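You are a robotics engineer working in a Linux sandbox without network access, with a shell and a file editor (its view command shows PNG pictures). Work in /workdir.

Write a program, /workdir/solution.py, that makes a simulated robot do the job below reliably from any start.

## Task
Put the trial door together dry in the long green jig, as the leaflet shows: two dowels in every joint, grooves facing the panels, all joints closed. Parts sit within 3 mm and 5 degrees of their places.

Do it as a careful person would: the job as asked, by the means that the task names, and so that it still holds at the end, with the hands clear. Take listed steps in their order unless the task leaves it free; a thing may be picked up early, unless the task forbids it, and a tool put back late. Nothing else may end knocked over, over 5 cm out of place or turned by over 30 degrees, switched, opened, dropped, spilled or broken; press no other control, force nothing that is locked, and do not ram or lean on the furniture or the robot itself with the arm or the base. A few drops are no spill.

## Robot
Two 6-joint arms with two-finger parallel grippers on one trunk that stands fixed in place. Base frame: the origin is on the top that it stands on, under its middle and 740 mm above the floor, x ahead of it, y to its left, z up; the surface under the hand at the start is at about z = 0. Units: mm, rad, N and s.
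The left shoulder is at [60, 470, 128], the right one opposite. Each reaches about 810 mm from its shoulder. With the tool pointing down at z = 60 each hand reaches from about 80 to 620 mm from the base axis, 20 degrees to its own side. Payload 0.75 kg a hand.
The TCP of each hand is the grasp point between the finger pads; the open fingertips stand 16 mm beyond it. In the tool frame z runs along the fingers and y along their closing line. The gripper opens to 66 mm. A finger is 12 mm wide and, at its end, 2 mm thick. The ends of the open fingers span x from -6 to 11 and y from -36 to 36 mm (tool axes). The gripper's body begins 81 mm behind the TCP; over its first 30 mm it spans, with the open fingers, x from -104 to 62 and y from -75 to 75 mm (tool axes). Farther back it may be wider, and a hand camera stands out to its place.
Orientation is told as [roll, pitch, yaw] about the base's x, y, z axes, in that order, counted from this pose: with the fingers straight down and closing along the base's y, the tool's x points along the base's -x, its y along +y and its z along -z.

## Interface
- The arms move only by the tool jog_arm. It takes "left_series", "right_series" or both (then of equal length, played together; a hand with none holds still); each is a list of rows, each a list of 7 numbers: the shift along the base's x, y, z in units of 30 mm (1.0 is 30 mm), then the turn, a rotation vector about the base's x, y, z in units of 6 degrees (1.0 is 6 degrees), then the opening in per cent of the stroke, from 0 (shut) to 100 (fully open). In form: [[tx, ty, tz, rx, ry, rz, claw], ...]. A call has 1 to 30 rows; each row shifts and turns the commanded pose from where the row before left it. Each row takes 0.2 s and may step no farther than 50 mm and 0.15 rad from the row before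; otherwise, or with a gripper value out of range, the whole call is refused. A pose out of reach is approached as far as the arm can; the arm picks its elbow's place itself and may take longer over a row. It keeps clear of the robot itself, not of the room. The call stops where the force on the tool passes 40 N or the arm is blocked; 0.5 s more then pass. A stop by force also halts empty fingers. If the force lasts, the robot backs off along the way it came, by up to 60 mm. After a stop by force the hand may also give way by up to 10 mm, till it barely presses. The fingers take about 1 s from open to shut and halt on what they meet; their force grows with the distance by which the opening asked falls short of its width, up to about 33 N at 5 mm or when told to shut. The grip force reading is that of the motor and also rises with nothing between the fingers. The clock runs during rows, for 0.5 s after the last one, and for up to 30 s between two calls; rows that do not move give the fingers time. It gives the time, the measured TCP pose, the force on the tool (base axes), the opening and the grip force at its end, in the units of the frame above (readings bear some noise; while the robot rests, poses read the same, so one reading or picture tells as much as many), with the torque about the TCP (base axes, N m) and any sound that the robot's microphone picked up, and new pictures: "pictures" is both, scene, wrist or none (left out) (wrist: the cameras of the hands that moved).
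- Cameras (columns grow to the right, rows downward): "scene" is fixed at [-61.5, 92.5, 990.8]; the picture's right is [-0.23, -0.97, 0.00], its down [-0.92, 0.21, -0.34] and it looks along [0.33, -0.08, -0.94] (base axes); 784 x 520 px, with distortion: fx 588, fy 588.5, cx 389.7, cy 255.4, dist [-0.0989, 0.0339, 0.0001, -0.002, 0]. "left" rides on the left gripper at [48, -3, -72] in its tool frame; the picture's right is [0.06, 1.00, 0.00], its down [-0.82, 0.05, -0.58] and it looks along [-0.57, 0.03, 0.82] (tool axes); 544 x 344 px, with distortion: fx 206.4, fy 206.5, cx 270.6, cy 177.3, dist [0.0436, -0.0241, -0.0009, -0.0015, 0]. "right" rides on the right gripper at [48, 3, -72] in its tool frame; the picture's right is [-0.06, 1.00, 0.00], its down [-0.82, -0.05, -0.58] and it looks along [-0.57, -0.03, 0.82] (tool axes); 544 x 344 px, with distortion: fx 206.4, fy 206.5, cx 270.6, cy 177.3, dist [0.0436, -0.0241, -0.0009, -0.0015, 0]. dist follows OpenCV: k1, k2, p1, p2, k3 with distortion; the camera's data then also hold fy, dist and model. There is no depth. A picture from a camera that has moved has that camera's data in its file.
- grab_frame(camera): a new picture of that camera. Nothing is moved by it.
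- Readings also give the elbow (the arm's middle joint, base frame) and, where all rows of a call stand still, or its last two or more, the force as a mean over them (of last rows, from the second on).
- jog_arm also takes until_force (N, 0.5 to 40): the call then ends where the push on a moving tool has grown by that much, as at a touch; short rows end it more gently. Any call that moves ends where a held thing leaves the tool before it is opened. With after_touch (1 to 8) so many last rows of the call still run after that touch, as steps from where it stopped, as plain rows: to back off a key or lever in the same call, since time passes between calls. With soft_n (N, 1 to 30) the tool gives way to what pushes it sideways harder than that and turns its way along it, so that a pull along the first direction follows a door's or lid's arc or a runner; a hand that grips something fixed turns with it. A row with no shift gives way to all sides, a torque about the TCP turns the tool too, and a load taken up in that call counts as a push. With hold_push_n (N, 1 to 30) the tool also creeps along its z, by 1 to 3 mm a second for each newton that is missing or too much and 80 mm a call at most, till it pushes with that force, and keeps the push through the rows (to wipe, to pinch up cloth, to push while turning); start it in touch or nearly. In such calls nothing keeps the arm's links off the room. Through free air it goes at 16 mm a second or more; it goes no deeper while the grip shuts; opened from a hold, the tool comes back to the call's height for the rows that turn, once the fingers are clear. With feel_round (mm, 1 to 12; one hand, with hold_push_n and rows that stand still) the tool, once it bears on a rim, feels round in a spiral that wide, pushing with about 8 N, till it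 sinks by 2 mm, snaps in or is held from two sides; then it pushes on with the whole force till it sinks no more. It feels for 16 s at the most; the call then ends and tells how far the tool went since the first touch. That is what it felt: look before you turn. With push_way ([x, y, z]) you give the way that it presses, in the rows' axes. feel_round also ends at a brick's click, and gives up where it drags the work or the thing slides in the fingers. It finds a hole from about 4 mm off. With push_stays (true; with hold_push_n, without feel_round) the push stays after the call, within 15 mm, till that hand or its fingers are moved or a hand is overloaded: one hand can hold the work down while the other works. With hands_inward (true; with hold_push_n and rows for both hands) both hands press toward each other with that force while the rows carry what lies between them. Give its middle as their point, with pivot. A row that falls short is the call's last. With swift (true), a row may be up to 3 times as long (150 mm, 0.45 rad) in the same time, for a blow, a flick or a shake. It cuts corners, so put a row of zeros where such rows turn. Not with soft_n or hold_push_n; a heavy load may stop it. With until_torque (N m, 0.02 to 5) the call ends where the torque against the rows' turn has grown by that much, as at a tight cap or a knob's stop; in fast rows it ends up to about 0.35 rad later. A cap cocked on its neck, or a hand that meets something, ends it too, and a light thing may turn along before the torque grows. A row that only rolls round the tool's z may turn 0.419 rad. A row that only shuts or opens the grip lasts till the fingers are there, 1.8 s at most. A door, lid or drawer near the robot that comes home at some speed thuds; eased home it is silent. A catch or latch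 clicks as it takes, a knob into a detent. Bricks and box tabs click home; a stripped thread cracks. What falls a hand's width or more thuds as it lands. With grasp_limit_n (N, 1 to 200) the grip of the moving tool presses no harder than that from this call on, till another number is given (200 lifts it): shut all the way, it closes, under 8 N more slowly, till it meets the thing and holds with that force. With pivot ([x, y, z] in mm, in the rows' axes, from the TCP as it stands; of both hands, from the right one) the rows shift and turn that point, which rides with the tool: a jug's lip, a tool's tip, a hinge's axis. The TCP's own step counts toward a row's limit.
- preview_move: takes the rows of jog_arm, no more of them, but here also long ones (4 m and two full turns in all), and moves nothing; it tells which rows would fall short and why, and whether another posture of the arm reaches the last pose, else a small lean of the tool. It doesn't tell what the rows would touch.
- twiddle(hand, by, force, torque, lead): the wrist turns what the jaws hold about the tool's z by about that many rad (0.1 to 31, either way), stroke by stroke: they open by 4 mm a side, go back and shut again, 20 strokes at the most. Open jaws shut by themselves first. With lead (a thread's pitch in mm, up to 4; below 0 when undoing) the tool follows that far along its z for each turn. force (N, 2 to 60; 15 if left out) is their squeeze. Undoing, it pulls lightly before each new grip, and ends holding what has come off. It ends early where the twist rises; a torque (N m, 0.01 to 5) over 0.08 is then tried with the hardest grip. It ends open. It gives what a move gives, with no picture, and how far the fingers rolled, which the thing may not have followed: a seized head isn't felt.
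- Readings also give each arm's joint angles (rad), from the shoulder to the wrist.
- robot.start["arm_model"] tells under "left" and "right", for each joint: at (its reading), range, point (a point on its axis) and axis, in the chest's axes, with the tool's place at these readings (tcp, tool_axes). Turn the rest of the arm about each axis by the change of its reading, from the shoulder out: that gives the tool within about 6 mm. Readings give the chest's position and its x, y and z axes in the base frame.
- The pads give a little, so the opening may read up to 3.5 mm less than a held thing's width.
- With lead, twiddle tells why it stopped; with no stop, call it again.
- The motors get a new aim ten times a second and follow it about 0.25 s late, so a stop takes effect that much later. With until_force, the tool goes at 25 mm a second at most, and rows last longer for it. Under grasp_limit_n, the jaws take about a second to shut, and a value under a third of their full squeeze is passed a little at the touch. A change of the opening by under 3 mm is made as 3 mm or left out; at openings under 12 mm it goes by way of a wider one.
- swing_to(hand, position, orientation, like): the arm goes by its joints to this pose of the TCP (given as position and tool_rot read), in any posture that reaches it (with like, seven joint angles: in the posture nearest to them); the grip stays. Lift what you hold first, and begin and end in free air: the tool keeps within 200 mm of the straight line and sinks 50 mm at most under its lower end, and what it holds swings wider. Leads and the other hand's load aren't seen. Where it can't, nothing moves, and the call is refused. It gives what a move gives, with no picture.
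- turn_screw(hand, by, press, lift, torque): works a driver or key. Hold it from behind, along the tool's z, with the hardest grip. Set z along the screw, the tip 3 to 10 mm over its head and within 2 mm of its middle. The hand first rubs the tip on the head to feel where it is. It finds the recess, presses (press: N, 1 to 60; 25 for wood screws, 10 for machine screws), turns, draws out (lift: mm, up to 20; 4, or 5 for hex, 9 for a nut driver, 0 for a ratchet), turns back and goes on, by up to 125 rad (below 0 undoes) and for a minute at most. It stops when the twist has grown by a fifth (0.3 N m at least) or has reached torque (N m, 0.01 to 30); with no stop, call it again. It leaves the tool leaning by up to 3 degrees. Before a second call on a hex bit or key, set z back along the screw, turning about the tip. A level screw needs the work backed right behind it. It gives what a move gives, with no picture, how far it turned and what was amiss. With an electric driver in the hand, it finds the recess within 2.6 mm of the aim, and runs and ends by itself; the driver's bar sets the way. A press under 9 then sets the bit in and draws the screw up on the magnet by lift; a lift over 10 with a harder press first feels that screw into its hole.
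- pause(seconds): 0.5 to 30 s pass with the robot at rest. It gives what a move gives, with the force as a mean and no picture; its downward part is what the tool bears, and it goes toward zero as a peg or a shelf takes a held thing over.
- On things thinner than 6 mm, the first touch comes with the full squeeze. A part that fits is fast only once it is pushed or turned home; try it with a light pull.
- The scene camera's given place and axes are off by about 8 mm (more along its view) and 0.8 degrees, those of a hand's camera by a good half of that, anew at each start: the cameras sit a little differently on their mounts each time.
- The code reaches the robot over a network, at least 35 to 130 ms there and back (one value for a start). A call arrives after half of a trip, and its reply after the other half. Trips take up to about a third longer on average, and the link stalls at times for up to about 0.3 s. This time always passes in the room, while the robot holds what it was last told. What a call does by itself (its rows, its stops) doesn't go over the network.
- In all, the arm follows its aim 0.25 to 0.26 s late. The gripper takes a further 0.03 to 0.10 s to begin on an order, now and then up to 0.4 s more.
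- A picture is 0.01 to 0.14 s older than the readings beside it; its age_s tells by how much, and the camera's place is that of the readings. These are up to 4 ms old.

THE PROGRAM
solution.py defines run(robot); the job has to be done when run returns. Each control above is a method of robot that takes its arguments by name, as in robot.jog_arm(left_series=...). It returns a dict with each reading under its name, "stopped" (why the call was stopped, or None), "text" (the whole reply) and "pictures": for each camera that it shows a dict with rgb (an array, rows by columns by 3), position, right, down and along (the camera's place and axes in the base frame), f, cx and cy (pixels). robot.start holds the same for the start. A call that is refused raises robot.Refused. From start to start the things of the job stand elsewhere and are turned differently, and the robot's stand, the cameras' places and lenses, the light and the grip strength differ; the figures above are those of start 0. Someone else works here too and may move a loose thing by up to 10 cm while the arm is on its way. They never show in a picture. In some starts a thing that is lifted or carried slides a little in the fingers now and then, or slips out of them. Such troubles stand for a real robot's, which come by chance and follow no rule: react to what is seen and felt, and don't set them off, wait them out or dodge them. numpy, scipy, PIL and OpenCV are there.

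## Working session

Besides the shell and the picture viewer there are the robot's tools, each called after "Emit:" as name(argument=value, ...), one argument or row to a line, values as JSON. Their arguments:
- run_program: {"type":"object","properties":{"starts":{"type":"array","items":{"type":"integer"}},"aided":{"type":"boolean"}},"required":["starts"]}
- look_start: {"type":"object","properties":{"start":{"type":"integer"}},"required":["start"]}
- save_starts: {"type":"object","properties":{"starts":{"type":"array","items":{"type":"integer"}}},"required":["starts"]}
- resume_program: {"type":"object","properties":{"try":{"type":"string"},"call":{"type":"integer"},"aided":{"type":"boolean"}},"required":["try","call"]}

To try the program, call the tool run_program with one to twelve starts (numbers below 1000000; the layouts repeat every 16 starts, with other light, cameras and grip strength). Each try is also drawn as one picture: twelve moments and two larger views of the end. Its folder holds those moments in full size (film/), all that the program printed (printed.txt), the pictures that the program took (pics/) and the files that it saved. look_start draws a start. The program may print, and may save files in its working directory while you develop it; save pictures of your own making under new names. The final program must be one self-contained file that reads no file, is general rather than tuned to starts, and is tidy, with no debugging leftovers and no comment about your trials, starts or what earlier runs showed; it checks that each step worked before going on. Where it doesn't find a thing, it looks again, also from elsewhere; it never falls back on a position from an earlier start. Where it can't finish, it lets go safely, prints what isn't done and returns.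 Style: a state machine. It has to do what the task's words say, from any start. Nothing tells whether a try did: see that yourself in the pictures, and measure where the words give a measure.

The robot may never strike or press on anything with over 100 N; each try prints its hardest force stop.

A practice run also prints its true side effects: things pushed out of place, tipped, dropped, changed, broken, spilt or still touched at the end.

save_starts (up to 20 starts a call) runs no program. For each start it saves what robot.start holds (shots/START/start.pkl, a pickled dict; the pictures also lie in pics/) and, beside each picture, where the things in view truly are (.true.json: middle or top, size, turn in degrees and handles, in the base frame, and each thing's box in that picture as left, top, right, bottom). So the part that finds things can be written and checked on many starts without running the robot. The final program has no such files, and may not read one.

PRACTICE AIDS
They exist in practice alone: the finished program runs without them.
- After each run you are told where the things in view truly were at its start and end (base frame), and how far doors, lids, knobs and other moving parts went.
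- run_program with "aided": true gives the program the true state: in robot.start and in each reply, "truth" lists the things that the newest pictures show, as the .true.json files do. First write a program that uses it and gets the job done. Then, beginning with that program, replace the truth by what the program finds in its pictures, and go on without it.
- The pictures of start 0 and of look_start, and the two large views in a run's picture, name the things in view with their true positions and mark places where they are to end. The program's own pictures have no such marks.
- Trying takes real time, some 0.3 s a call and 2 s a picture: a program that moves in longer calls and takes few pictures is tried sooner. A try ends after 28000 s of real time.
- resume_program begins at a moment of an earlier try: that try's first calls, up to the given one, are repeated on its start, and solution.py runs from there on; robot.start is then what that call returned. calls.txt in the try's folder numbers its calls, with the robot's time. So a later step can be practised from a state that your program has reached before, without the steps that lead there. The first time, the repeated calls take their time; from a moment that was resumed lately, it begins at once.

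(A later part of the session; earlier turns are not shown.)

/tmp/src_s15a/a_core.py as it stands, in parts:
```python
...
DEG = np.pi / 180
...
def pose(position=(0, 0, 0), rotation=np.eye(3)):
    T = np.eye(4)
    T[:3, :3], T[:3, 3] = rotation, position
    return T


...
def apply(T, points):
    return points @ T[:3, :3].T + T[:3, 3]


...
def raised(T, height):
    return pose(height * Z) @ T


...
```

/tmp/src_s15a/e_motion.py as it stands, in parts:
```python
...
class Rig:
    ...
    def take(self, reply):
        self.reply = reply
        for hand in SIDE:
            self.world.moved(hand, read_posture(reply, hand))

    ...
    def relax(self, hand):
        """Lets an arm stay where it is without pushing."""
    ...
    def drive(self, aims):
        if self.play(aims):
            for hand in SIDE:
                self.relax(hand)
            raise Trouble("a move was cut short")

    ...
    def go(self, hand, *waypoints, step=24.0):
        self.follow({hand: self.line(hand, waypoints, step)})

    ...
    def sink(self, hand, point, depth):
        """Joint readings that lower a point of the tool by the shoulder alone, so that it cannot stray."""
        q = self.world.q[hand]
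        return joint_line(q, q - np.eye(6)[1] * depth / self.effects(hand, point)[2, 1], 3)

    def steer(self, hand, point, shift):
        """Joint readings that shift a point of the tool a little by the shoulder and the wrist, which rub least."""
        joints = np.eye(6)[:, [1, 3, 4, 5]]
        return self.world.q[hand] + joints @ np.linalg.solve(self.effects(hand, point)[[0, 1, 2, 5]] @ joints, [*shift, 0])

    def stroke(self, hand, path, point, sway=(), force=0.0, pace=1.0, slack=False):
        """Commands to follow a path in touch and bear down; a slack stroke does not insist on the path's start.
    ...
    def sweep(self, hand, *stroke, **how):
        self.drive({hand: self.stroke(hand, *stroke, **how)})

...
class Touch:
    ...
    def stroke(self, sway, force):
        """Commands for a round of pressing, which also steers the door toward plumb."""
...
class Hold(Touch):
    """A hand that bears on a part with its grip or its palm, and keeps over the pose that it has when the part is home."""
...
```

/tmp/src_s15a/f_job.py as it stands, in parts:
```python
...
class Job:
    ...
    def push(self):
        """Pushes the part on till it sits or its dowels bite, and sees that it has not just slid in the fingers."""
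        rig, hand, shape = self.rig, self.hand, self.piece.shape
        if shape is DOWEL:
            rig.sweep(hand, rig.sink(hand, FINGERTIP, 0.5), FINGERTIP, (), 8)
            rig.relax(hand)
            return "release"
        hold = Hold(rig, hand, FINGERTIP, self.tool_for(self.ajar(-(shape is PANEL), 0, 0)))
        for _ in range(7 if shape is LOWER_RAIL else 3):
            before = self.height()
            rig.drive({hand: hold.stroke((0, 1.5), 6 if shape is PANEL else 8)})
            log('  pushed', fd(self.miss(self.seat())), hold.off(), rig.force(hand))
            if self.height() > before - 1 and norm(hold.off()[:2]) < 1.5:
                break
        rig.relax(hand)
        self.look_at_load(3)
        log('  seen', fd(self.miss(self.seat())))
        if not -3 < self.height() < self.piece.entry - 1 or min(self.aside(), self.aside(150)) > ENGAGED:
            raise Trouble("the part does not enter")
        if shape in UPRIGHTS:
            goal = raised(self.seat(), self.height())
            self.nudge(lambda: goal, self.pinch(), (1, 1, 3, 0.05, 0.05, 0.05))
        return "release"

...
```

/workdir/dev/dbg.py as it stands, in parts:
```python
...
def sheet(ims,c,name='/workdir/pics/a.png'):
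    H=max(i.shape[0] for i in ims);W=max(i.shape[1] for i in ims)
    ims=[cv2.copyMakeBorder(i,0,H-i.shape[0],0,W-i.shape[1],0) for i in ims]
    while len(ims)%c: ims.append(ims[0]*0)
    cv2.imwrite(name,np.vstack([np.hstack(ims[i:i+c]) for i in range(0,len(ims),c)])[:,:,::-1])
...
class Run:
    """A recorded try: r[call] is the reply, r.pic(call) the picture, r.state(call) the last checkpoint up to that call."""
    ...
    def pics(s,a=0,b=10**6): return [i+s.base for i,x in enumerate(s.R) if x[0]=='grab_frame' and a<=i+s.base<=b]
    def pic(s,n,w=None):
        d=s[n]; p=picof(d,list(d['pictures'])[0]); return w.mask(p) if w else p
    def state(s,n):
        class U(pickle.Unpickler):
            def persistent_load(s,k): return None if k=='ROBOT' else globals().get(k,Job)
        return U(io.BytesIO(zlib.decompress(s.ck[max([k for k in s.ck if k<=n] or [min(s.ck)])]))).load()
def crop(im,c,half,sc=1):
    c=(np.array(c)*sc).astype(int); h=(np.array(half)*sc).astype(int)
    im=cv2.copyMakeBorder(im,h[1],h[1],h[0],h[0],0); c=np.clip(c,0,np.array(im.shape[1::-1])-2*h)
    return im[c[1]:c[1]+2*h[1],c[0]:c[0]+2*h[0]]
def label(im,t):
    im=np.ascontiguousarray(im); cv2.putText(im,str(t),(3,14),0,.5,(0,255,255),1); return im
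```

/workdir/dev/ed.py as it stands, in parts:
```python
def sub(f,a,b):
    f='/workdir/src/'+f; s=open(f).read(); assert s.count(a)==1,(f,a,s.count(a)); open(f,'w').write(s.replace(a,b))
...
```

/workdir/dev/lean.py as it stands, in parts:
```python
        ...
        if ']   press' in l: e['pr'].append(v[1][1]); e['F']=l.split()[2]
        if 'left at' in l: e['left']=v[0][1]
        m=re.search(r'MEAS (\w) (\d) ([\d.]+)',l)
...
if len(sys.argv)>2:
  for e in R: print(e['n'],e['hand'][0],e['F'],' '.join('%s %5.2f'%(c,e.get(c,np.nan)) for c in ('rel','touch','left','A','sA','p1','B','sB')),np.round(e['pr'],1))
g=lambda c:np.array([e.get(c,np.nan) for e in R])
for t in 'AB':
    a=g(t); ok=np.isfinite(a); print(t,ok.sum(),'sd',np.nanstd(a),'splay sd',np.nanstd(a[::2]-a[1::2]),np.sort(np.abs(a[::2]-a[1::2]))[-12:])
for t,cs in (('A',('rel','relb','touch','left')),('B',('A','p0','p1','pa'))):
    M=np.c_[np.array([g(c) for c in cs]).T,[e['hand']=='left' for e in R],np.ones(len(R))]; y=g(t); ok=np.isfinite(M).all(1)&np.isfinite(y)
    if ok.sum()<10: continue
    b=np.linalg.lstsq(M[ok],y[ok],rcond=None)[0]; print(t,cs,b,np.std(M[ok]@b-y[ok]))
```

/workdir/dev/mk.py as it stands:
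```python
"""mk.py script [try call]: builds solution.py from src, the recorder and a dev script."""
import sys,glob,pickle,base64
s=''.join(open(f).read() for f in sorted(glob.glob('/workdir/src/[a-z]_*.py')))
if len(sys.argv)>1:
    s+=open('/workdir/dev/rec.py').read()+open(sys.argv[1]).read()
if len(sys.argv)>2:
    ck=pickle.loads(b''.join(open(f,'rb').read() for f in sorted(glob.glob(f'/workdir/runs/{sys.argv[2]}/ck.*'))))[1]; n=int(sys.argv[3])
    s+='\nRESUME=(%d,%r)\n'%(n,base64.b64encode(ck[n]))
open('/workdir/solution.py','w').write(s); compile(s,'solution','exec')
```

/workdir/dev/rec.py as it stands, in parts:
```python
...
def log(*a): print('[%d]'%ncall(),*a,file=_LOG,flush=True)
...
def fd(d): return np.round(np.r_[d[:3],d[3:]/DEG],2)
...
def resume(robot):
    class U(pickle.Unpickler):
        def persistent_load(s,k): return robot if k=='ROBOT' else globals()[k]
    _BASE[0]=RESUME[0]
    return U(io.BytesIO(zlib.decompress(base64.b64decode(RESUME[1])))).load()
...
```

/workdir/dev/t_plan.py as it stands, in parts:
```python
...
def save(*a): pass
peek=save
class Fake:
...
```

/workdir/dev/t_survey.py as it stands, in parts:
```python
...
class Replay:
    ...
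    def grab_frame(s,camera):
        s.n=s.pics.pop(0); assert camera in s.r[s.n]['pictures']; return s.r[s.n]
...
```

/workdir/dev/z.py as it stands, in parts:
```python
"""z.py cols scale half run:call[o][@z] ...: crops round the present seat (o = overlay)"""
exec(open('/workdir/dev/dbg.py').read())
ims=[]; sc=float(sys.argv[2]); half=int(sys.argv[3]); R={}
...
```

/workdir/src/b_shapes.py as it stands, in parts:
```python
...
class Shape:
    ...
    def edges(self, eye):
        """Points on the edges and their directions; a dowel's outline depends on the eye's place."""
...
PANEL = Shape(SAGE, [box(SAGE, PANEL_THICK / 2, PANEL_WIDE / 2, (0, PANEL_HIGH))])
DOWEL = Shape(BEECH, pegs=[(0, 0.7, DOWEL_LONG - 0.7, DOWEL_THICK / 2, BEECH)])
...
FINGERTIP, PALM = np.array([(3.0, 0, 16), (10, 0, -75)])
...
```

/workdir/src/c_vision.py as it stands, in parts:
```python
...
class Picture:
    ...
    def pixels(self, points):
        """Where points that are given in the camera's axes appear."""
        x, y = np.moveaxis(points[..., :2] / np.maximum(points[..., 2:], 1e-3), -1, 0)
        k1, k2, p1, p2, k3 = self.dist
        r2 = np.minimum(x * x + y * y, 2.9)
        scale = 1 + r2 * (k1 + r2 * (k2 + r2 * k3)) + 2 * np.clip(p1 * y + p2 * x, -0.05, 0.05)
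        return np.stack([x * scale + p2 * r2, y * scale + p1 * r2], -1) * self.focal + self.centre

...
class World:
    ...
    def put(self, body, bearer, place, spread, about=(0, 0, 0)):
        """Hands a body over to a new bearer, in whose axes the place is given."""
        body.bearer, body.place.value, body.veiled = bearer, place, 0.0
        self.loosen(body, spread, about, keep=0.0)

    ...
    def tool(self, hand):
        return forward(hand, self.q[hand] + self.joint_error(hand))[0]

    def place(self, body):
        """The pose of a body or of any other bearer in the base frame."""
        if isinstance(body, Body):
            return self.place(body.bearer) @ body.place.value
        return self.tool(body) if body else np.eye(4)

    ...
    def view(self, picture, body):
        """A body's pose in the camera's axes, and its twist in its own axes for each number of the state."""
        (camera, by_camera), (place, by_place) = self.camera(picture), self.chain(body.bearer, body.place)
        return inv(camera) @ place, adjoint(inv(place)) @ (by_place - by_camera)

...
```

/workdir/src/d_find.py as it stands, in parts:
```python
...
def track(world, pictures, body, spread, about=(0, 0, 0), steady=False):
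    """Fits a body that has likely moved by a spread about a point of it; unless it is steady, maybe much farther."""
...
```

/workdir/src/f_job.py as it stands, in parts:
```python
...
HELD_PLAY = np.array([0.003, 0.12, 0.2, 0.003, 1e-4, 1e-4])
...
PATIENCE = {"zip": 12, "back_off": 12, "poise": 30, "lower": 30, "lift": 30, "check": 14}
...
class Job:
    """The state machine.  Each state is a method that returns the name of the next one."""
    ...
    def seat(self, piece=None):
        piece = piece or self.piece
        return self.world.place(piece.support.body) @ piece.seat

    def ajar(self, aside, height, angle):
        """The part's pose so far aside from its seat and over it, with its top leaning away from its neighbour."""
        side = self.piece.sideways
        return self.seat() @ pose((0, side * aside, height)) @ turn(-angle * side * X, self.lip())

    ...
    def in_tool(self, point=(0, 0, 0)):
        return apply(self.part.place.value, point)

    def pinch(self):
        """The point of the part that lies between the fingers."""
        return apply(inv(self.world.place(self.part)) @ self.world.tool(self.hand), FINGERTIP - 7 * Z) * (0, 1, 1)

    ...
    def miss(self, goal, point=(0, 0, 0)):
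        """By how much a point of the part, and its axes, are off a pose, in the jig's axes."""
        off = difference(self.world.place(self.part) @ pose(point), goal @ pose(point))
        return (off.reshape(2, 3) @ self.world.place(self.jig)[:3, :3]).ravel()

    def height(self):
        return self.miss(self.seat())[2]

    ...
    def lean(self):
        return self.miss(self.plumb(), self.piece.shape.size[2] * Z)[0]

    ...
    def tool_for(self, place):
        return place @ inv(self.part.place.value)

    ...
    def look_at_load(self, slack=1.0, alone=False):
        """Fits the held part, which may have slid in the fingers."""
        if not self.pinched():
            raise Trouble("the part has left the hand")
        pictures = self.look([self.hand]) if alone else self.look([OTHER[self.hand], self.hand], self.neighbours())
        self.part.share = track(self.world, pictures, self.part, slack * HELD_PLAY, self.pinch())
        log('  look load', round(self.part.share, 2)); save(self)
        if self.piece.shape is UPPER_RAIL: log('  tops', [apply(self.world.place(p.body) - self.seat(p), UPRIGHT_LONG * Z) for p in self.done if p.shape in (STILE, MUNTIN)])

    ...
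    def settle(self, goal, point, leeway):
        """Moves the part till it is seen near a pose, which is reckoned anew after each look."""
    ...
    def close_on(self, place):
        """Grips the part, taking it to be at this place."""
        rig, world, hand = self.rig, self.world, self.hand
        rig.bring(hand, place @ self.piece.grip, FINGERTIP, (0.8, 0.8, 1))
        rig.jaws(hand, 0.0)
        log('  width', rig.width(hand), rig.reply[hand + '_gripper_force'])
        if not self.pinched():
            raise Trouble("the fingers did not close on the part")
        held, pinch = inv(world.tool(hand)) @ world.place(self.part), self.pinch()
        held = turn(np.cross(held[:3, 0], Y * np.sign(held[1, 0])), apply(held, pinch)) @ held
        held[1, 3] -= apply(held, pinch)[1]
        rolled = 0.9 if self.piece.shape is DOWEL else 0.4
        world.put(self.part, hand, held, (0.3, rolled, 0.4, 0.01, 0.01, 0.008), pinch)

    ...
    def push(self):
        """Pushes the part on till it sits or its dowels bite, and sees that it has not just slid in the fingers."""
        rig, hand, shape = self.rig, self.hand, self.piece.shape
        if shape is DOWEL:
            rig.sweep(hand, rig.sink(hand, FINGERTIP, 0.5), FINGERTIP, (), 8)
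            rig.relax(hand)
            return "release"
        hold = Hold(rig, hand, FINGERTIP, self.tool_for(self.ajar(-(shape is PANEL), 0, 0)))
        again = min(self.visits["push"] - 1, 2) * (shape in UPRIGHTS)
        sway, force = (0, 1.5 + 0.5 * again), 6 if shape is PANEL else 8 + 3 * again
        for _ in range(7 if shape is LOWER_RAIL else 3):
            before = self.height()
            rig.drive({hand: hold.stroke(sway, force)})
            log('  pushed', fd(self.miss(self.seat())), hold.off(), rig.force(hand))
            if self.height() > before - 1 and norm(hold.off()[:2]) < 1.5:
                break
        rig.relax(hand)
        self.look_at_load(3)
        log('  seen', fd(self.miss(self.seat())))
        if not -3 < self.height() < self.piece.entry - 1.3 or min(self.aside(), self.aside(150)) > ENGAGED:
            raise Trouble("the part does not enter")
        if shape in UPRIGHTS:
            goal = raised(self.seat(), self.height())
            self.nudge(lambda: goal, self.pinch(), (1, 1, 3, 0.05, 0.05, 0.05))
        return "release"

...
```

View /workdir/pics/a.png

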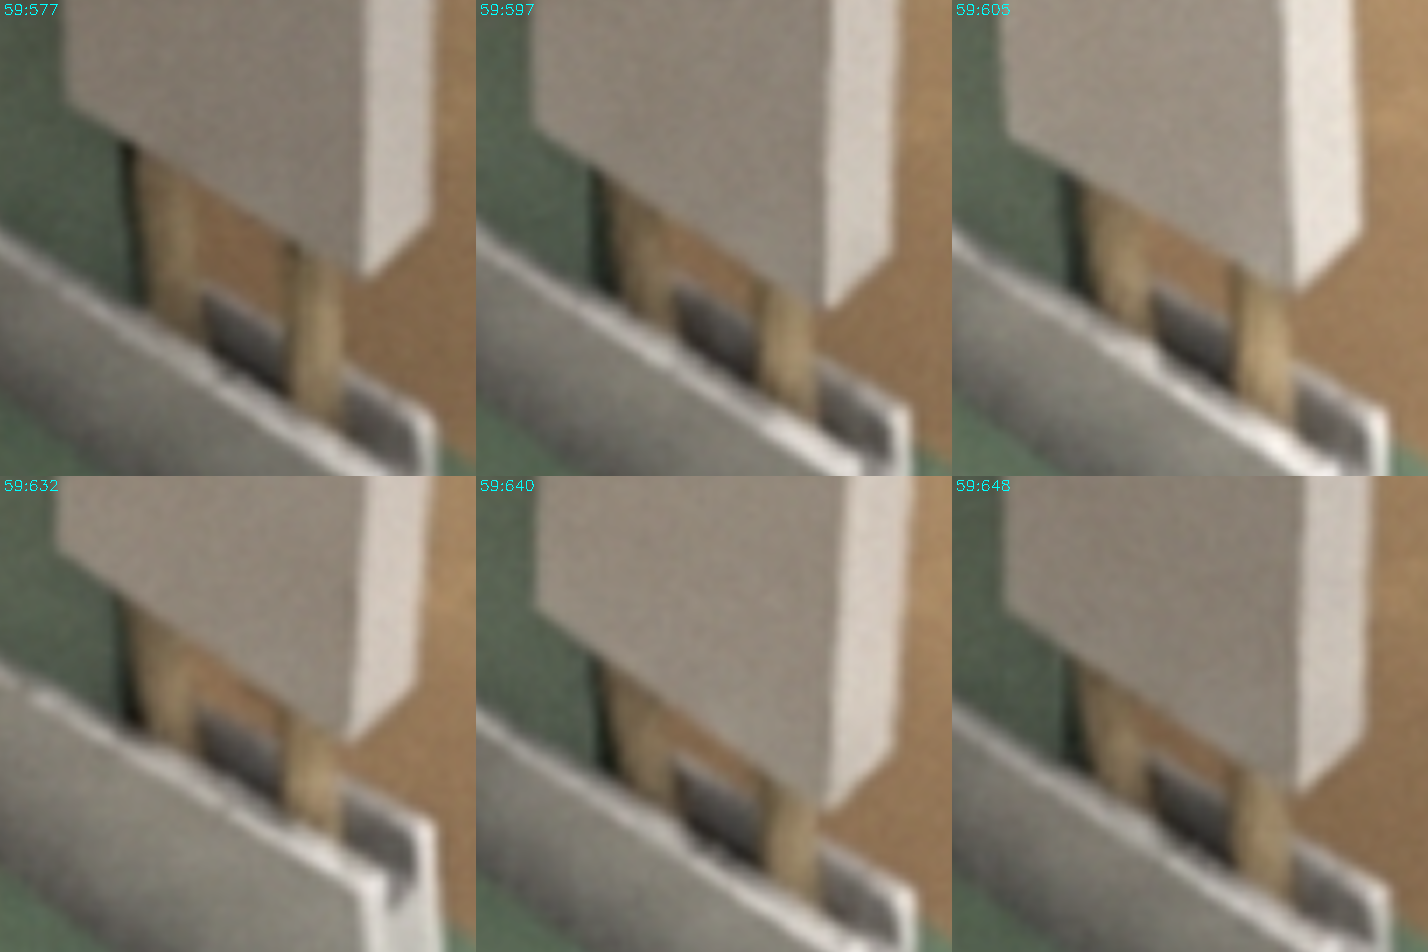

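```bash
cd /workdir && python3 - <<'E'
import re
s=open('dev/lean.py').read()
s=s.replace("        if 'left at' in l","        if ']   held [' in l: e['held']=v[0][3]; e['hy']=v[0][1]\n        if ']   lower [' in l: e['ang']=v[0][3]; e['ly']=v[0][1]\n        if 'left at' in l")
s+='''
for e in R:
    for t in 'AB': e['l'+t]=-(e[t]-e['b'+t])/20*57.3
    e['relang']=-(e['rel']-e['relb'])/35*57.3; e['lm']=(e['lA']+e['lB'])/2
for c in ('held','hy','ang','relang','lA','lB'): print(c,np.mean(g(c)).round(2),np.std(g(c)).round(2),np.sort(g(c))[[0,1,2,-3,-2,-1]])
for t,cs in (('lA',('held','ang','ly','left')),('lB',('held','ang','ly','left')),('lm',('held','relang','relb','left','touch'))):
    M=np.c_[np.array([g(c) for c in cs]).T,[e['hand']=='left' for e in R],np.ones(len(R))]; y=g(t); ok=np.isfinite(M).all(1)&np.isfinite(y)&(g('sA')>0.52)
    b=np.linalg.lstsq(M[ok],y[ok],rcond=None)[0]; sd=np.std(M[ok]@b-y[ok]); print(t,cs,b,sd*np.sqrt(np.diag(np.linalg.inv(M[ok].T@M[ok]))),sd)
'''
open('dev/lean.py','w').write(s)
E
python3 dev/lean.py 048; grep -h "wider 6" runs/048_*/log.txt | wc -l
```

```text
A 72 sd 0.498153050970641 splay sd 0.6639938898833853 [0.82 0.84 0.89 0.91 1.01 1.04 1.06 1.06 1.12 1.12 1.13 1.14]
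B 72 sd 0.448487663613594 splay sd 0.6245064100334276 [0.64 0.66 0.67 0.73 0.83 0.85 0.92 1.02 1.14 1.19 1.36 1.41]
A ('rel', 'relb', 'touch', 'left') [ 0.12  0.41 -0.11  0.3   0.16  0.23] 0.4290936923715637
B ('A', 'p0', 'p1', 'pa') [ 0.37  0.    0.12 -0.29 -0.09  0.18] 0.38482010768837605
held 0.0 0.94 [-3.09 -1.31 -1.22  1.76  2.21  4.44]
hy -0.15 1.16 [-2.34 -2.31 -2.28  1.82  2.08  2.49]
ang 0.04 0.43 [-0.97 -0.93 -0.93  0.88  0.92  0.96]
relang 0.08 0.49 [-1.28 -1.02 -0.92  0.9   0.92  0.97]
lA -0.75 1.06 [-3.09 -3.01 -2.95  0.72  0.83  1.86]
lB -0.54 0.98 [-3.15 -2.69 -2.66  1.09  1.35  2.55]
lA ('held', 'ang', 'ly', 'left') [-0.12  0.33 -0.51 -0.55 -0.07 -0.61] [0.19 0.28 0.27 0.27 0.44 0.27] 0.7793725795660353
lB ('held', 'ang', 'ly', 'left') [-0.33 -0.1  -0.35 -0.13 -0.49 -0.39] [0.19 0.28 0.27 0.27 0.44 0.27] 0.7776320095903255
lm ('held', 'relang', 'relb', 'left', 'touch') [-0.19  0.05 -0.61 -0.5   0.05 -0.41 -0.39] [0.15 0.22 0.2  0.23 0.18 0.39 0.23] 0.60526160050948
5
```

```bash
cd /workdir && grep -H -A3 "wider 6" runs/048_*/log.txt | grep -v CHECKP | cut -c6-120; cat >> dev/lean.py <<'E'
for e in R:
    if abs(e['held'])>1.2 or abs(e['hy'])>1.9: print(e['n'],e['hand'],' '.join('%s %5.2f'%(c,e[c]) for c in ('held','hy','ang','ly','relb','lA','lB','sA','sB')))
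for h in ('left','right'): print(h,[(c,np.mean([e[c] for e in R if e['hand']==h]).round(2),np.std([e[c] for e in R if e['hand']==h]).round(2)) for c in ('hy','held','ly','relb','left')])
E
python3 dev/lean.py 048 | tail -n +14
```

```text
048_start48/log.txt:[284]     wider 6.0 5 0.87
048_start48/log.txt-[284]   look load 0.87
048_start48/log.txt-[284]   held 55 [ 0.16  1.7  -0.55  1.37 -0.15  0.  ]

048_start50/log.txt:[204]     wider 6.0 5 0.69
048_start50/log.txt-[204]   look load 0.69
048_start50/log.txt-[204]   held 55 [ 0.02  3.26 -2.07  4.07 -0.04 -0.  ]

048_start51/log.txt:[269]     wider 6.0 5 0.72
048_start51/log.txt-[269]   look load 0.72
048_start51/log.txt-[269]   held 55 [-0.13  0.91 -0.47  1.2   0.1  -0.  ]

048_start52/log.txt:[240]     wider 6.0 5 0.72
048_start52/log.txt-[240]   look load 0.72
048_start52/log.txt-[240]   held 55 [-0.14  1.35 -0.14  1.82  0.12 -0.  ]

048_start59/log.txt:[114]     wider 6.0 5 0.92
048_start59/log.txt-[114]   look load 0.92
048_start59/log.txt-[114]   held 55 [ 0.1  -2.53 -0.18 -2.77 -0.08  0.  ]
48.6 right held  1.76 hy  1.29 ang  0.23 ly  0.12 relb  0.14 lA -1.17 lB -1.15 sA  0.53 sB  0.78
50.4 right held  4.44 hy  2.49 ang -0.48 ly  0.45 relb  0.67 lA -1.40 lB -1.49 sA  0.49 sB  0.51
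51.3 right held  1.45 hy  1.59 ang -0.14 ly  0.82 relb  0.86 lA -0.86 lB -0.06 sA  0.67 sB  0.66
51.5 right held  1.45 hy  0.67 ang  0.46 ly -0.12 relb  0.01 lA -0.83 lB -0.80 sA  0.76 sB  0.75
52.5 right held  2.21 hy  1.07 ang -0.09 ly  0.61 relb  0.76 lA -0.46 lB -0.32 sA  0.62 sB  0.50
54.2 left held -0.90 hy -2.34 ang  0.57 ly -0.59 relb -0.62 lA  0.63 lB -0.66 sA  0.50 sB  0.51
54.3 left held -1.22 hy -1.99 ang  0.09 ly -1.08 relb -0.97 lA -0.34 lB  0.06 sA  0.59 sB  0.67
54.5 right held  0.56 hy  2.08 ang  0.02 ly  0.82 relb  1.30 lA -2.95 lB -1.03 sA  0.55 sB  0.54
55.3 left held -1.31 hy -0.87 ang  0.36 ly -0.78 relb -0.56 lA -0.37 lB -0.89 sA  0.61 sB  0.62
56.2 left held -0.70 hy -2.31 ang  0.06 ly -0.04 relb -0.09 lA  0.34 lB  0.23 sA  0.59 sB  0.62
56.4 left held -0.74 hy -2.28 ang  0.27 ly  0.29 relb  0.14 lA -0.69 lB -0.03 sA  0.61 sB  0.56
57.6 right held  1.33 hy  1.80 ang  0.24 ly  0.30 relb  0.33 lA -0.43 lB -0.69 sA  0.62 sB  0.67
59.2 left held -3.09 hy -2.13 ang -0.20 ly -0.15 relb -0.22 lA  0.72 lB  0.86 sA  0.63 sB  0.69
left [('hy', np.float64(-0.9), np.float64(0.71)), ('held', np.float64(-0.52), np.float64(0.54)), ('ly', np.float64(-0.15), np.float64(0.38)), ('relb', np.float64(-0.12), np.float64(0.43)), ('left', np.float64(-0.31), np.float64(0.42))]
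right [('hy', np.float64(0.98), np.float64(0.71)), ('held', np.float64(0.77), np.float64(0.88)), ('ly', np.float64(0.36), np.float64(0.42)), ('relb', np.float64(0.4), np.float64(0.48)), ('left', np.float64(0.41), np.float64(0.38))]
```

```bash
cd /workdir && cat > dev/hd.py <<'E'
"""hd.py cols scale half run:call ...: crops round the held part, raw and with the fitted (magenta) and unturned (cyan) outline"""
exec(open('/workdir/dev/dbg.py').read())
ims=[]; sc=int(sys.argv[2]); half=int(sys.argv[3]); R={}
for a in sys.argv[4:]:
    if ':' in a: name,a=a.split(':')
    r=R.setdefault(name,None) or Run(name); R[name]=r
    n=max(r.pics(0,int(a))); j=r.state(n+(n+1 in r.pics(n,n+1))); w=j.world; p=r.pic(n,w)
    raw=cv2.resize(p.rgb,None,fx=sc,fy=sc,interpolation=cv2.INTER_CUBIC); im=raw.copy()
    c=p.pixels(apply(w.view(p,j.part)[0],13*Z)); T=j.part.place.value; G=inv(j.piece.grip); G=pose(apply(T-G,12*Z))@G
    for V,col in ((T,(255,0,255)),(G,(0,255,255))):
        j.part.place.value=V; v=w.view(p,j.part)[0]; P=DOWEL.edges(inv(v)[:3,3])[0][::3]
        for x,y in (p.pixels(apply(v,P))+.5)*sc-.5: cv2.circle(im,(int(x),int(y)),1,col,-1)
    j.part.place.value=T
    ims.append(label(np.vstack([crop(i,c,(half,half),sc) for i in (raw,im)]),name[-2:]+':%d %s'%(n,p.hand[0])))
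sheet(ims,int(sys.argv[1]))
E
grep "look load" runs/048_start50/log.txt | awk -F'[][]' '$2>=204 && $2<222'; grep "look load" runs/048_start59/log.txt | awk -F'[][]' '$2>=114 && $2<130'; python3 dev/hd.py 6 7 20 048_start50:204 209 048_start59:114 119 045_start59:233 238
```

```text
[204]   look load 0.69
[210]   look load 0.77
[216]   look load 0.79
[114]   look load 0.92
[120]   look load 0.58
[127]   look load 0.79
```

View /workdir/pics/a.png

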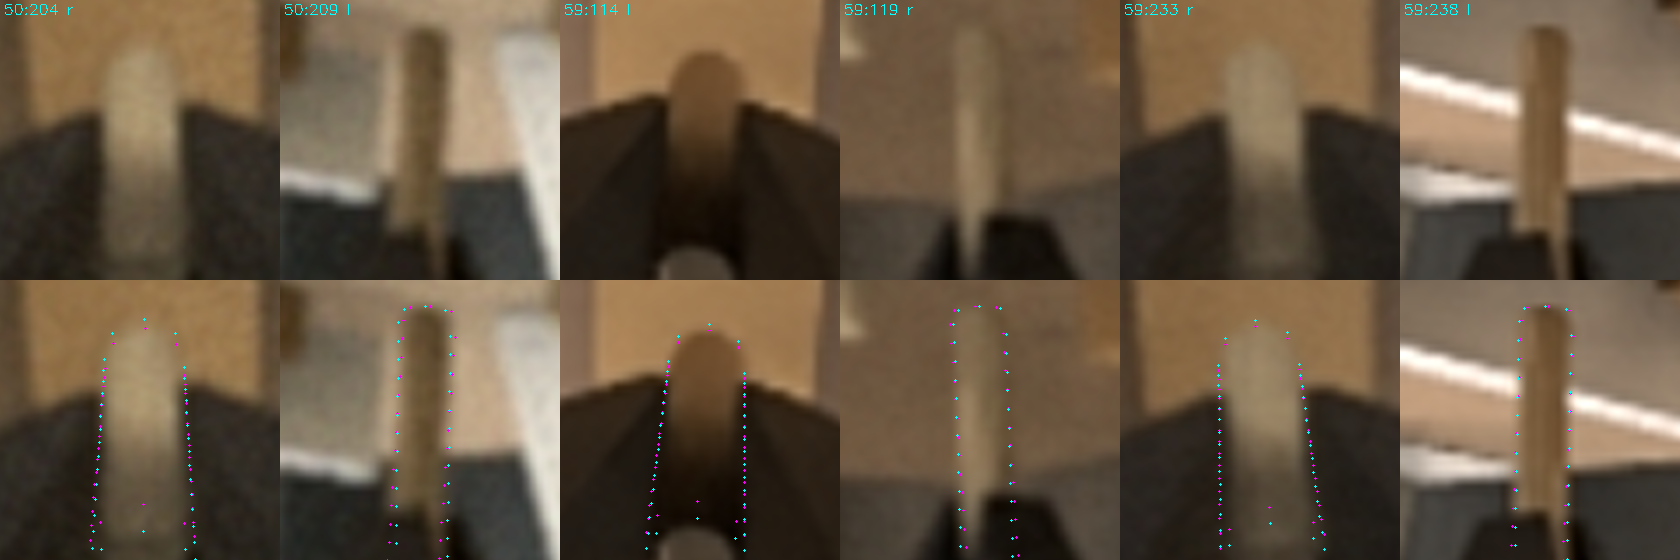

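```bash
cd /workdir && cat > /tmp/e2.py <<'E'
exec(open('dev/ed.py').read())
F='f_job.py'
sub(F,'''        self.part.share = track(self.world, pictures, self.part, slack * HELD_PLAY, self.pinch())
''','''        steady = self.piece.shape is DOWEL and not self.misses  # it is too light to slide by itself
        self.part.share = track(self.world, pictures, self.part, HELD_PLAY * (0.5 if steady else slack), self.pinch(), steady)
''')
sub(F,"""        rolled = 0.9 if self.piece.shape is DOWEL else 0.4
        world.put(self.part, hand, held, (0.3, rolled, 0.4, 0.01, 0.01, 0.008), pinch)""","""        doubt = 0.9 if self.piece.shape is DOWEL else 0.4
        world.put(self.part, hand, held, (0.3, doubt, doubt, 0.01, 0.01, 0.008), pinch)""")
E
python3 /tmp/e2.py; cat > dev/go5.py <<'E'
@recorded
def run(robot):
    job=resume(robot)
    if 'time_s' in robot.start: job.rig.take(robot.start)
    rig,w,hand=job.rig,job.world,job.hand
    def seen(tag):
        rig.relax(hand); job.look_at_load(3); log(tag,'SEEN',fd(job.miss(job.seat())))
    for ang,yaw in ((4.5,4),(4.5,7),(1.5,7)):
        A=ang*DEG
        job.settle(lambda:job.ajar(0.3,25+31*A,A),0*Z,(0.5,0.6))
        rig.sweep(hand,rig.sink(hand,job.in_tool(),job.height()-17),job.in_tool())
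        for k,force in enumerate((3,3,3,5,5,7)):
            shift=np.clip(-job.miss(job.seat())[:2]+(0,1.5*(-1)**k*(k>0)),-3,3)
            rig.sweep(hand,[rig.steer(hand,job.in_tool(),[*shift,-0.5])],job.in_tool(),(0.5,1.5,yaw*DEG),force,pace=1.3)
            log(ang,yaw,force,'blind',fd(job.miss(job.seat())),rig.force(hand))
            if job.height()<16.5: break
        seen('end')
        if job.height()<17.5: break
        rig.go(hand,raised(w.tool(hand),7),step=3)
E
python3 dev/mk.py dev/go5.py 045_start59 561
```

```text
(no output)
```

Emit:
resume_program(
  try="045_start59",
  call=561,
)

```text
start 59: the program ran to its end; ended at 1543 s after 79 calls; force stops 0; side effects: door rail is still touched; picture: runs/050_start59/film.png
truly, at the start (base frame, mm): 
truly, at the end (base frame, mm):
```

```bash
cd /workdir && grep "SEEN\|blind\|align\|Error\|real" runs/050_start59/log.txt | cut -c1-150
```

```text
[571]   align [ 0.52 -0.01 -3.44 -0.31  0.01  0.07]
[581]   align [ 0.62 -0.05 -3.43 -0.31 -0.03  0.04]
[590]   align [-0.01 -0.45 -2.21 -0.57  0.06  0.17]
[592] 4.5 4 3 blind [ 0.01  1.77 18.6   4.69  0.08 -0.05] [-1.49  2.54 -1.34]
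[593] 4.5 4 3 blind [ 0.72 -5.6  18.05  3.68  0.18  0.09] [ 2.86 -3.52  9.57]
[594] 4.5 4 3 blind [ 1.32 -1.21 19.27  4.24 -0.08  0.06] [ 3.33 -4.4   0.34]
[595] 4.5 4 5 blind [-0.31 -4.41 17.83  4.05  0.27 -0.23] [-2.14  3.11  5.55]
[596] 4.5 4 5 blind [ 1.47 -1.81 18.15  4.42  0.01  0.04] [ 1.91 -2.97  1.77]
[597] 4.5 4 7 blind [ 0.07 -5.65 16.96  4.24  0.29 -0.02] [-5.01  6.4   4.28]
[600] end SEEN [ 1.08  0.45 18.13  6.05  0.35  0.26]
[610]   align [ 0.3   0.2  -1.61  0.23  0.19  0.05]
[612] 4.5 7 3 blind [ 1.4  -1.83 17.6   4.76  0.33  0.07] [ 0.6  -0.19  6.93]
[613] 4.5 7 3 blind [ 1.11 -4.76 16.87  4.29  0.43 -0.07] [ 4.25 -4.74 10.73]
[614] 4.5 7 3 blind [ 0.74  0.45 17.73  4.9   0.27 -0.23] [ 0.71 -1.29 -1.91]
[615] 4.5 7 5 blind [-0.17 -2.99 16.73  4.53  0.55 -0.23] [-2.77  4.02  4.43]
[616] 4.5 7 5 blind [ 0.63  2.21 17.39  5.13  0.34 -0.22] [ 2.92 -4.44  2.56]
[617] 4.5 7 7 blind [-0.87 -3.25 16.28  4.45  0.64 -0.57] [-5.38  7.49  3.98]
[620] end SEEN [ 0.2   0.63 18.21  5.57  0.49 -0.52]
[629]   align [ 0.47  0.23 -1.43  0.54 -0.33 -0.04]
[631] 1.5 7 3 blind [ 1.01 -2.67 18.12  1.97 -0.32 -0.37] [ 3.06 -4.41  8.84]
[632] 1.5 7 3 blind [ 0.29 -2.25 18.2   2.04 -0.36 -0.6 ] [ 1.32 -2.1   2.83]
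[633] 1.5 7 3 blind [ 0.17  2.56 18.28  2.65 -0.56 -0.39] [ 4.97 -7.37  2.05]
[634] 1.5 7 5 blind [ 1.26 -1.63 17.97  2.03 -0.49 -0.08] [0.14 0.88 6.6 ]
[635] 1.5 7 5 blind [ 0.07  3.77 17.94  2.65 -0.42  0.01] [ 1.37 -2.36  1.67]
[636] 1.5 7 7 blind [ 1.05 -1.91 17.24  1.83 -0.48 -0.1 ] [ 2.97 -3.2  10.99]
[639] end SEEN [ 1.04  0.16 18.37  2.34 -0.41 -0.04]
[640] real 411.31595182418823
```

```bash
cd /workdir && cat > dev/go5.py <<'E'
@recorded
def run(robot):
    job=resume(robot)
    if 'time_s' in robot.start: job.rig.take(robot.start)
    rig,w,hand=job.rig,job.world,job.hand
    def truth(tag):
        r=robot.grab_frame(camera='right'); t=r.get('truth')
        log(tag,fd(job.miss(job.seat())))
        for e in (t if isinstance(t,list) else sum([v if isinstance(v,list) else [v] for v in t.values()],[])): log('T',tag,str(e)[:300])
    truth('start')
    A=1.5*DEG
    job.settle(lambda:job.ajar(-0.5,25+31*A,A),0*Z,(0.5,0.6))
    rig.sweep(hand,rig.sink(hand,job.in_tool(),job.height()-17),job.in_tool())
    truth('down')
    hold=Hold(rig,hand,FINGERTIP,job.tool_for(job.ajar(-1,0,0)))
    rig.drive({hand:hold.stroke((0,1.5),8)})
    truth('push')
E
python3 dev/mk.py dev/go5.py 045_start59 561
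```

```text
(no output)
```

Emit:
resume_program(
  try="045_start59",
  call=561,
  aided=true,
)

```text
start 59: the program ran to its end; ended at 1394 s after 35 calls; force stops 0; side effects: door rail is still touched; picture: runs/051_start59/film.png
truly, at the start (base frame, mm): 
truly, at the end (base frame, mm):
```

```bash
cd /workdir && grep -v "nudge\|CHECK\|look" runs/051_start59*/log.txt | cut -c1-250 | head -50
```

```text
[562] start [ 0.05 -0.26 21.76  2.89  0.4   0.26]
[568]     wider 118.0 5 0.9
[568]   align [ 0.89 -1.42 -1.55 -0.09 -0.65  0.42]
[573]   align [ 0.93 -1.35 -1.19 -0.32 -0.68  0.21]
[576]     wider 118.0 25 0.92
[576]   align [-0.09 -1.36 -1.29 -0.45 -0.35  0.5 ]
[586]   align [ 0.08 -1.28 -1.08 -0.59 -0.45  0.57]
[592]   align [ 0.78 -1.02 -1.05 -0.8  -0.38  1.03]
[594] down [ 0.43 -1.82 20.09  0.79 -0.16  0.99]
[596] push [-0.77  0.83 19.1   0.02  0.18 -0.07]
[596] real 87.1527931690216
```

```bash
cd /workdir && cat > dev/go5.py <<'E'
@recorded
def run(robot):
    job=resume(robot)
    if 'time_s' in robot.start: job.rig.take(robot.start)
    rig,w,hand=job.rig,job.world,job.hand
    A=1.5*DEG
    job.settle(lambda:job.ajar(-0.5,25+31*A,A),0*Z,(0.8,1.2))
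    rig.sweep(hand,rig.sink(hand,job.in_tool(),job.height()-17),job.in_tool())
    hold=Hold(rig,hand,FINGERTIP,job.tool_for(job.ajar(-1,0,0)))
    rig.drive({hand:hold.stroke((0,1.5),8)})
    rig.relax(hand); job.look_at_load(3); log('SEEN',fd(job.miss(job.seat())))
    job.todo=job.todo[:1]; job.state='release'; PATIENCE['press']=2; PATIENCE['regrip']=0
    Job.inspect=lambda s:"report"
    job.run()
E
python3 dev/mk.py dev/go5.py 045_start59 561
```

```text
(no output)
```

Emit:
resume_program(
  try="045_start59",
  call=561,
)

```text
start 59: the program ran to its end; ended at 1705 s after 99 calls; force stops 5, the hardest at 40 N; side effects: none; picture: runs/052_start59/film.png
truly, at the start (base frame, mm): 
truly, at the end (base frame, mm): 
Not done: right stile (the part is not home)
```

```bash
cd /workdir && grep -v "nudge\|CHECKPOINT $\|look" runs/052_start59*/log.txt | cut -c1-150 | head -50
```

```text
[568]     wider 118.0 5 0.91
[568]   align [-0.27 -1.34 -1.65  0.24  0.09 -0.17]
[573]     wider 118.0 25 0.89
[573] SEEN [-0.37  0.98 19.46 -0.07  0.18 -0.01]
[573] CHECKPOINT release right stile t=1369
[575] CHECKPOINT check right stile t=1374
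[577]   RESULT right stile [ 0.9   1.28 19.78 -0.33  0.33 -0.2 ] 0.89 -0.0
[577] CHECKPOINT press right stile t=1374
[581]   watch left 180 45 72 12
[585]     wider 118.0 5 0.94
[588]   touch right 3.0 7.3 [0.73 0.44 0.01]
[589]   press 10 [0.  1.6] r [ 0.7   1.27 19.35] [ 2.  1. 17.]
[590]   press 14 [0.  1.6] r [ 1.54  1.6  19.15] [ 3.  2. 24.]
[591]   press 18 [0.  1.6] r [ 0.64  0.91 18.85] [-4. -7. 15.]
[592]   press 21 [0.  1.6] r [ 0.01  0.96 18.65] [ 2.  1. 28.]
[593]   press 24 [0.  1.6] r [-0.86  0.59 18.57] [ -5. -10.  18.]
[594]   press 27 [0.  1.6] r [ 0.12  0.95 18.1 ] [ 1. -1. 29.]
[595] STOP stopped in row 21 (right hand): the force on the tool passed its limit at 40 N (the readings are from after the stop); the commanded pose i
[597]   press 28 [0.  1.6] r [ 1.25  2.29 17.82] [-4. -4. -4.]
[598]   press 25 [0.  1.6] r [ 2.05 -0.5  16.24] [ 4.  2. 32.]
[599]   press 25 [0.  1.6] r [ 1.27 -2.57 16.4 ] [ 1. -2. 26.]
[600]   press 25 [0.  1.6] r [ 2.06 -3.69 16.04] [-0. -4. 27.]
[601]   press 25 [0.  1.6] r [ 2.86 -3.23 16.04] [ 3. -1. 32.]
[602]   press 25 [0.  1.6] r [ 2.16 -2.99 16.24] [-3. -8. 21.]
[603]   press 25 [0.  1.6] r [ 2.82 -0.84 16.04] [ 4.  1. 32.]
[604]   press 25 [0.  1.6] r [ 2.97  0.65 16.32] [ -6. -12.  18.]
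[605] STOP stopped in row 16 (right hand): the force on the tool passed its limit at 40 N (the readings are from after the stop); the commanded pose i
[607]   press 25 [0.  1.6] r [ 2.64  0.01 19.79] [-4. -7. -6.]
[608]   press 22 [0.  1.6] r [ 1.43  1.07 18.36] [ 1. -2. 27.]
[609]   press 22 [0.  1.6] r [ 0.14  0.7  18.47] [-4. -7. 19.]
[610]   press 22 [0.  1.6] r [-0.27  1.74 18.1 ] [-2. -4. 22.]
[611]   press 22 [0.  1.6] r [ 0.11  2.87 17.96] [ 6.  4. 32.]
[612]   press 22 [0.  1.6] r [-0.98  1.57 17.92] [-0. -3. 25.]
[614]   left at [-0.86  0.58 18.35] 7.3
[616] TROUBLE press the part does not go home
[616] CHECKPOINT revisit right stile t=1543
[616] CHECKPOINT check right stile t=1543
[618]     wider 42.0 5 0.8
[618]   RESULT right stile [ 0.36 -9.98 17.9   3.18  0.05  0.81] 0.8 -0.5
[618] CHECKPOINT press right stile t=1543
[621]   touch right 3.0 7.3 [0.09 0.3  0.35]
[622]   press 10 [0.  1.6] r [ 0.99 -8.39 17.93] [ 1. -2. 15.]
[623]   press 14 [0.  1.6] r [ 1.23 -6.87 17.7 ] [-4. -9. 11.]
[624]   press 18 [0.  1.6] r [ 2.02 -4.58 17.91] [ 4.  3. 29.]
[625]   press 21 [0.  1.6] r [ 2.27 -3.71 17.56] [ 1. -1. 26.]
[626]   press 24 [0.  1.6] r [ 0.67 -4.62 17.45] [-4. -9. 20.]
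[627]   press 27 [0.  1.6] r [ 1.83 -3.83 17.03] [ 2. -2. 29.]
[628]   press 30 [0.  1.6] r [ 2.16 -3.76 16.83] [ 1. -4. 30.]
[629]   press 31 [0.  1.6] r [ 2.3  -2.33 16.65] [-2. -7. 30.]
[630]   press 31 [0.  1.6] r [ 2.67 -0.09 16.76] [ 2. -2. 34.]
```

```bash
cd /workdir && cat > /tmp/e3.py <<'E'
exec(open('dev/ed.py').read())
F='f_job.py'
sub(F,'''            rig.drive({hand: hold.stroke(sway, force)})
''','''            rig.drive({hand: hold.stroke((0, 1.5), 6 if shape is PANEL else 8)})
''')
sub(F,'''        again = min(self.visits["push"] - 1, 2) * (shape in UPRIGHTS)
        sway, force = (0, 1.5 + 0.5 * again), 6 if shape is PANEL else 8 + 3 * again
''','')
E
python3 /tmp/e3.py; sed -i 's/^peek=save/peek=save\nnote=lambda a,b:b\nwider=lambda a,b,c:c/' dev/t_plan.py; grep -q "^note" dev/dbg.py || printf 'note=lambda a,b:b\nwider=lambda a,b,c:c\nBody.share=1.0\n' >> dev/dbg.py; timeout 280 python3 dev/t_plan.py 320 99 x | tail -4 | cut -c1-250; python3 dev/mk.py dev/go.py; cp -r src /tmp/src_s16a
```

```text
dowel in the right stile     t=1443 cpu= 24 grip right 11 0 9 4.5 46; elbow 039 right press [321. -61. 290.]; watch left 210 57 72 12; touch right 12.6
top rail                     t=1522 cpu= 26 grip right 20 15 42 13.4 44; elbow 042 right reach [320. -62. 286.]; watch left 180 33 72 12; watch right 180 45 72 12
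top rail                     t=1640 cpu= 27 elbow 058 right press [320. -60. 212.]; touch both (array([0.02, 0.  , 0.  ]), array([0., 0., 0.])); watch right 180 45 72 12; watch left 180 33 72 12
The door is together.
```

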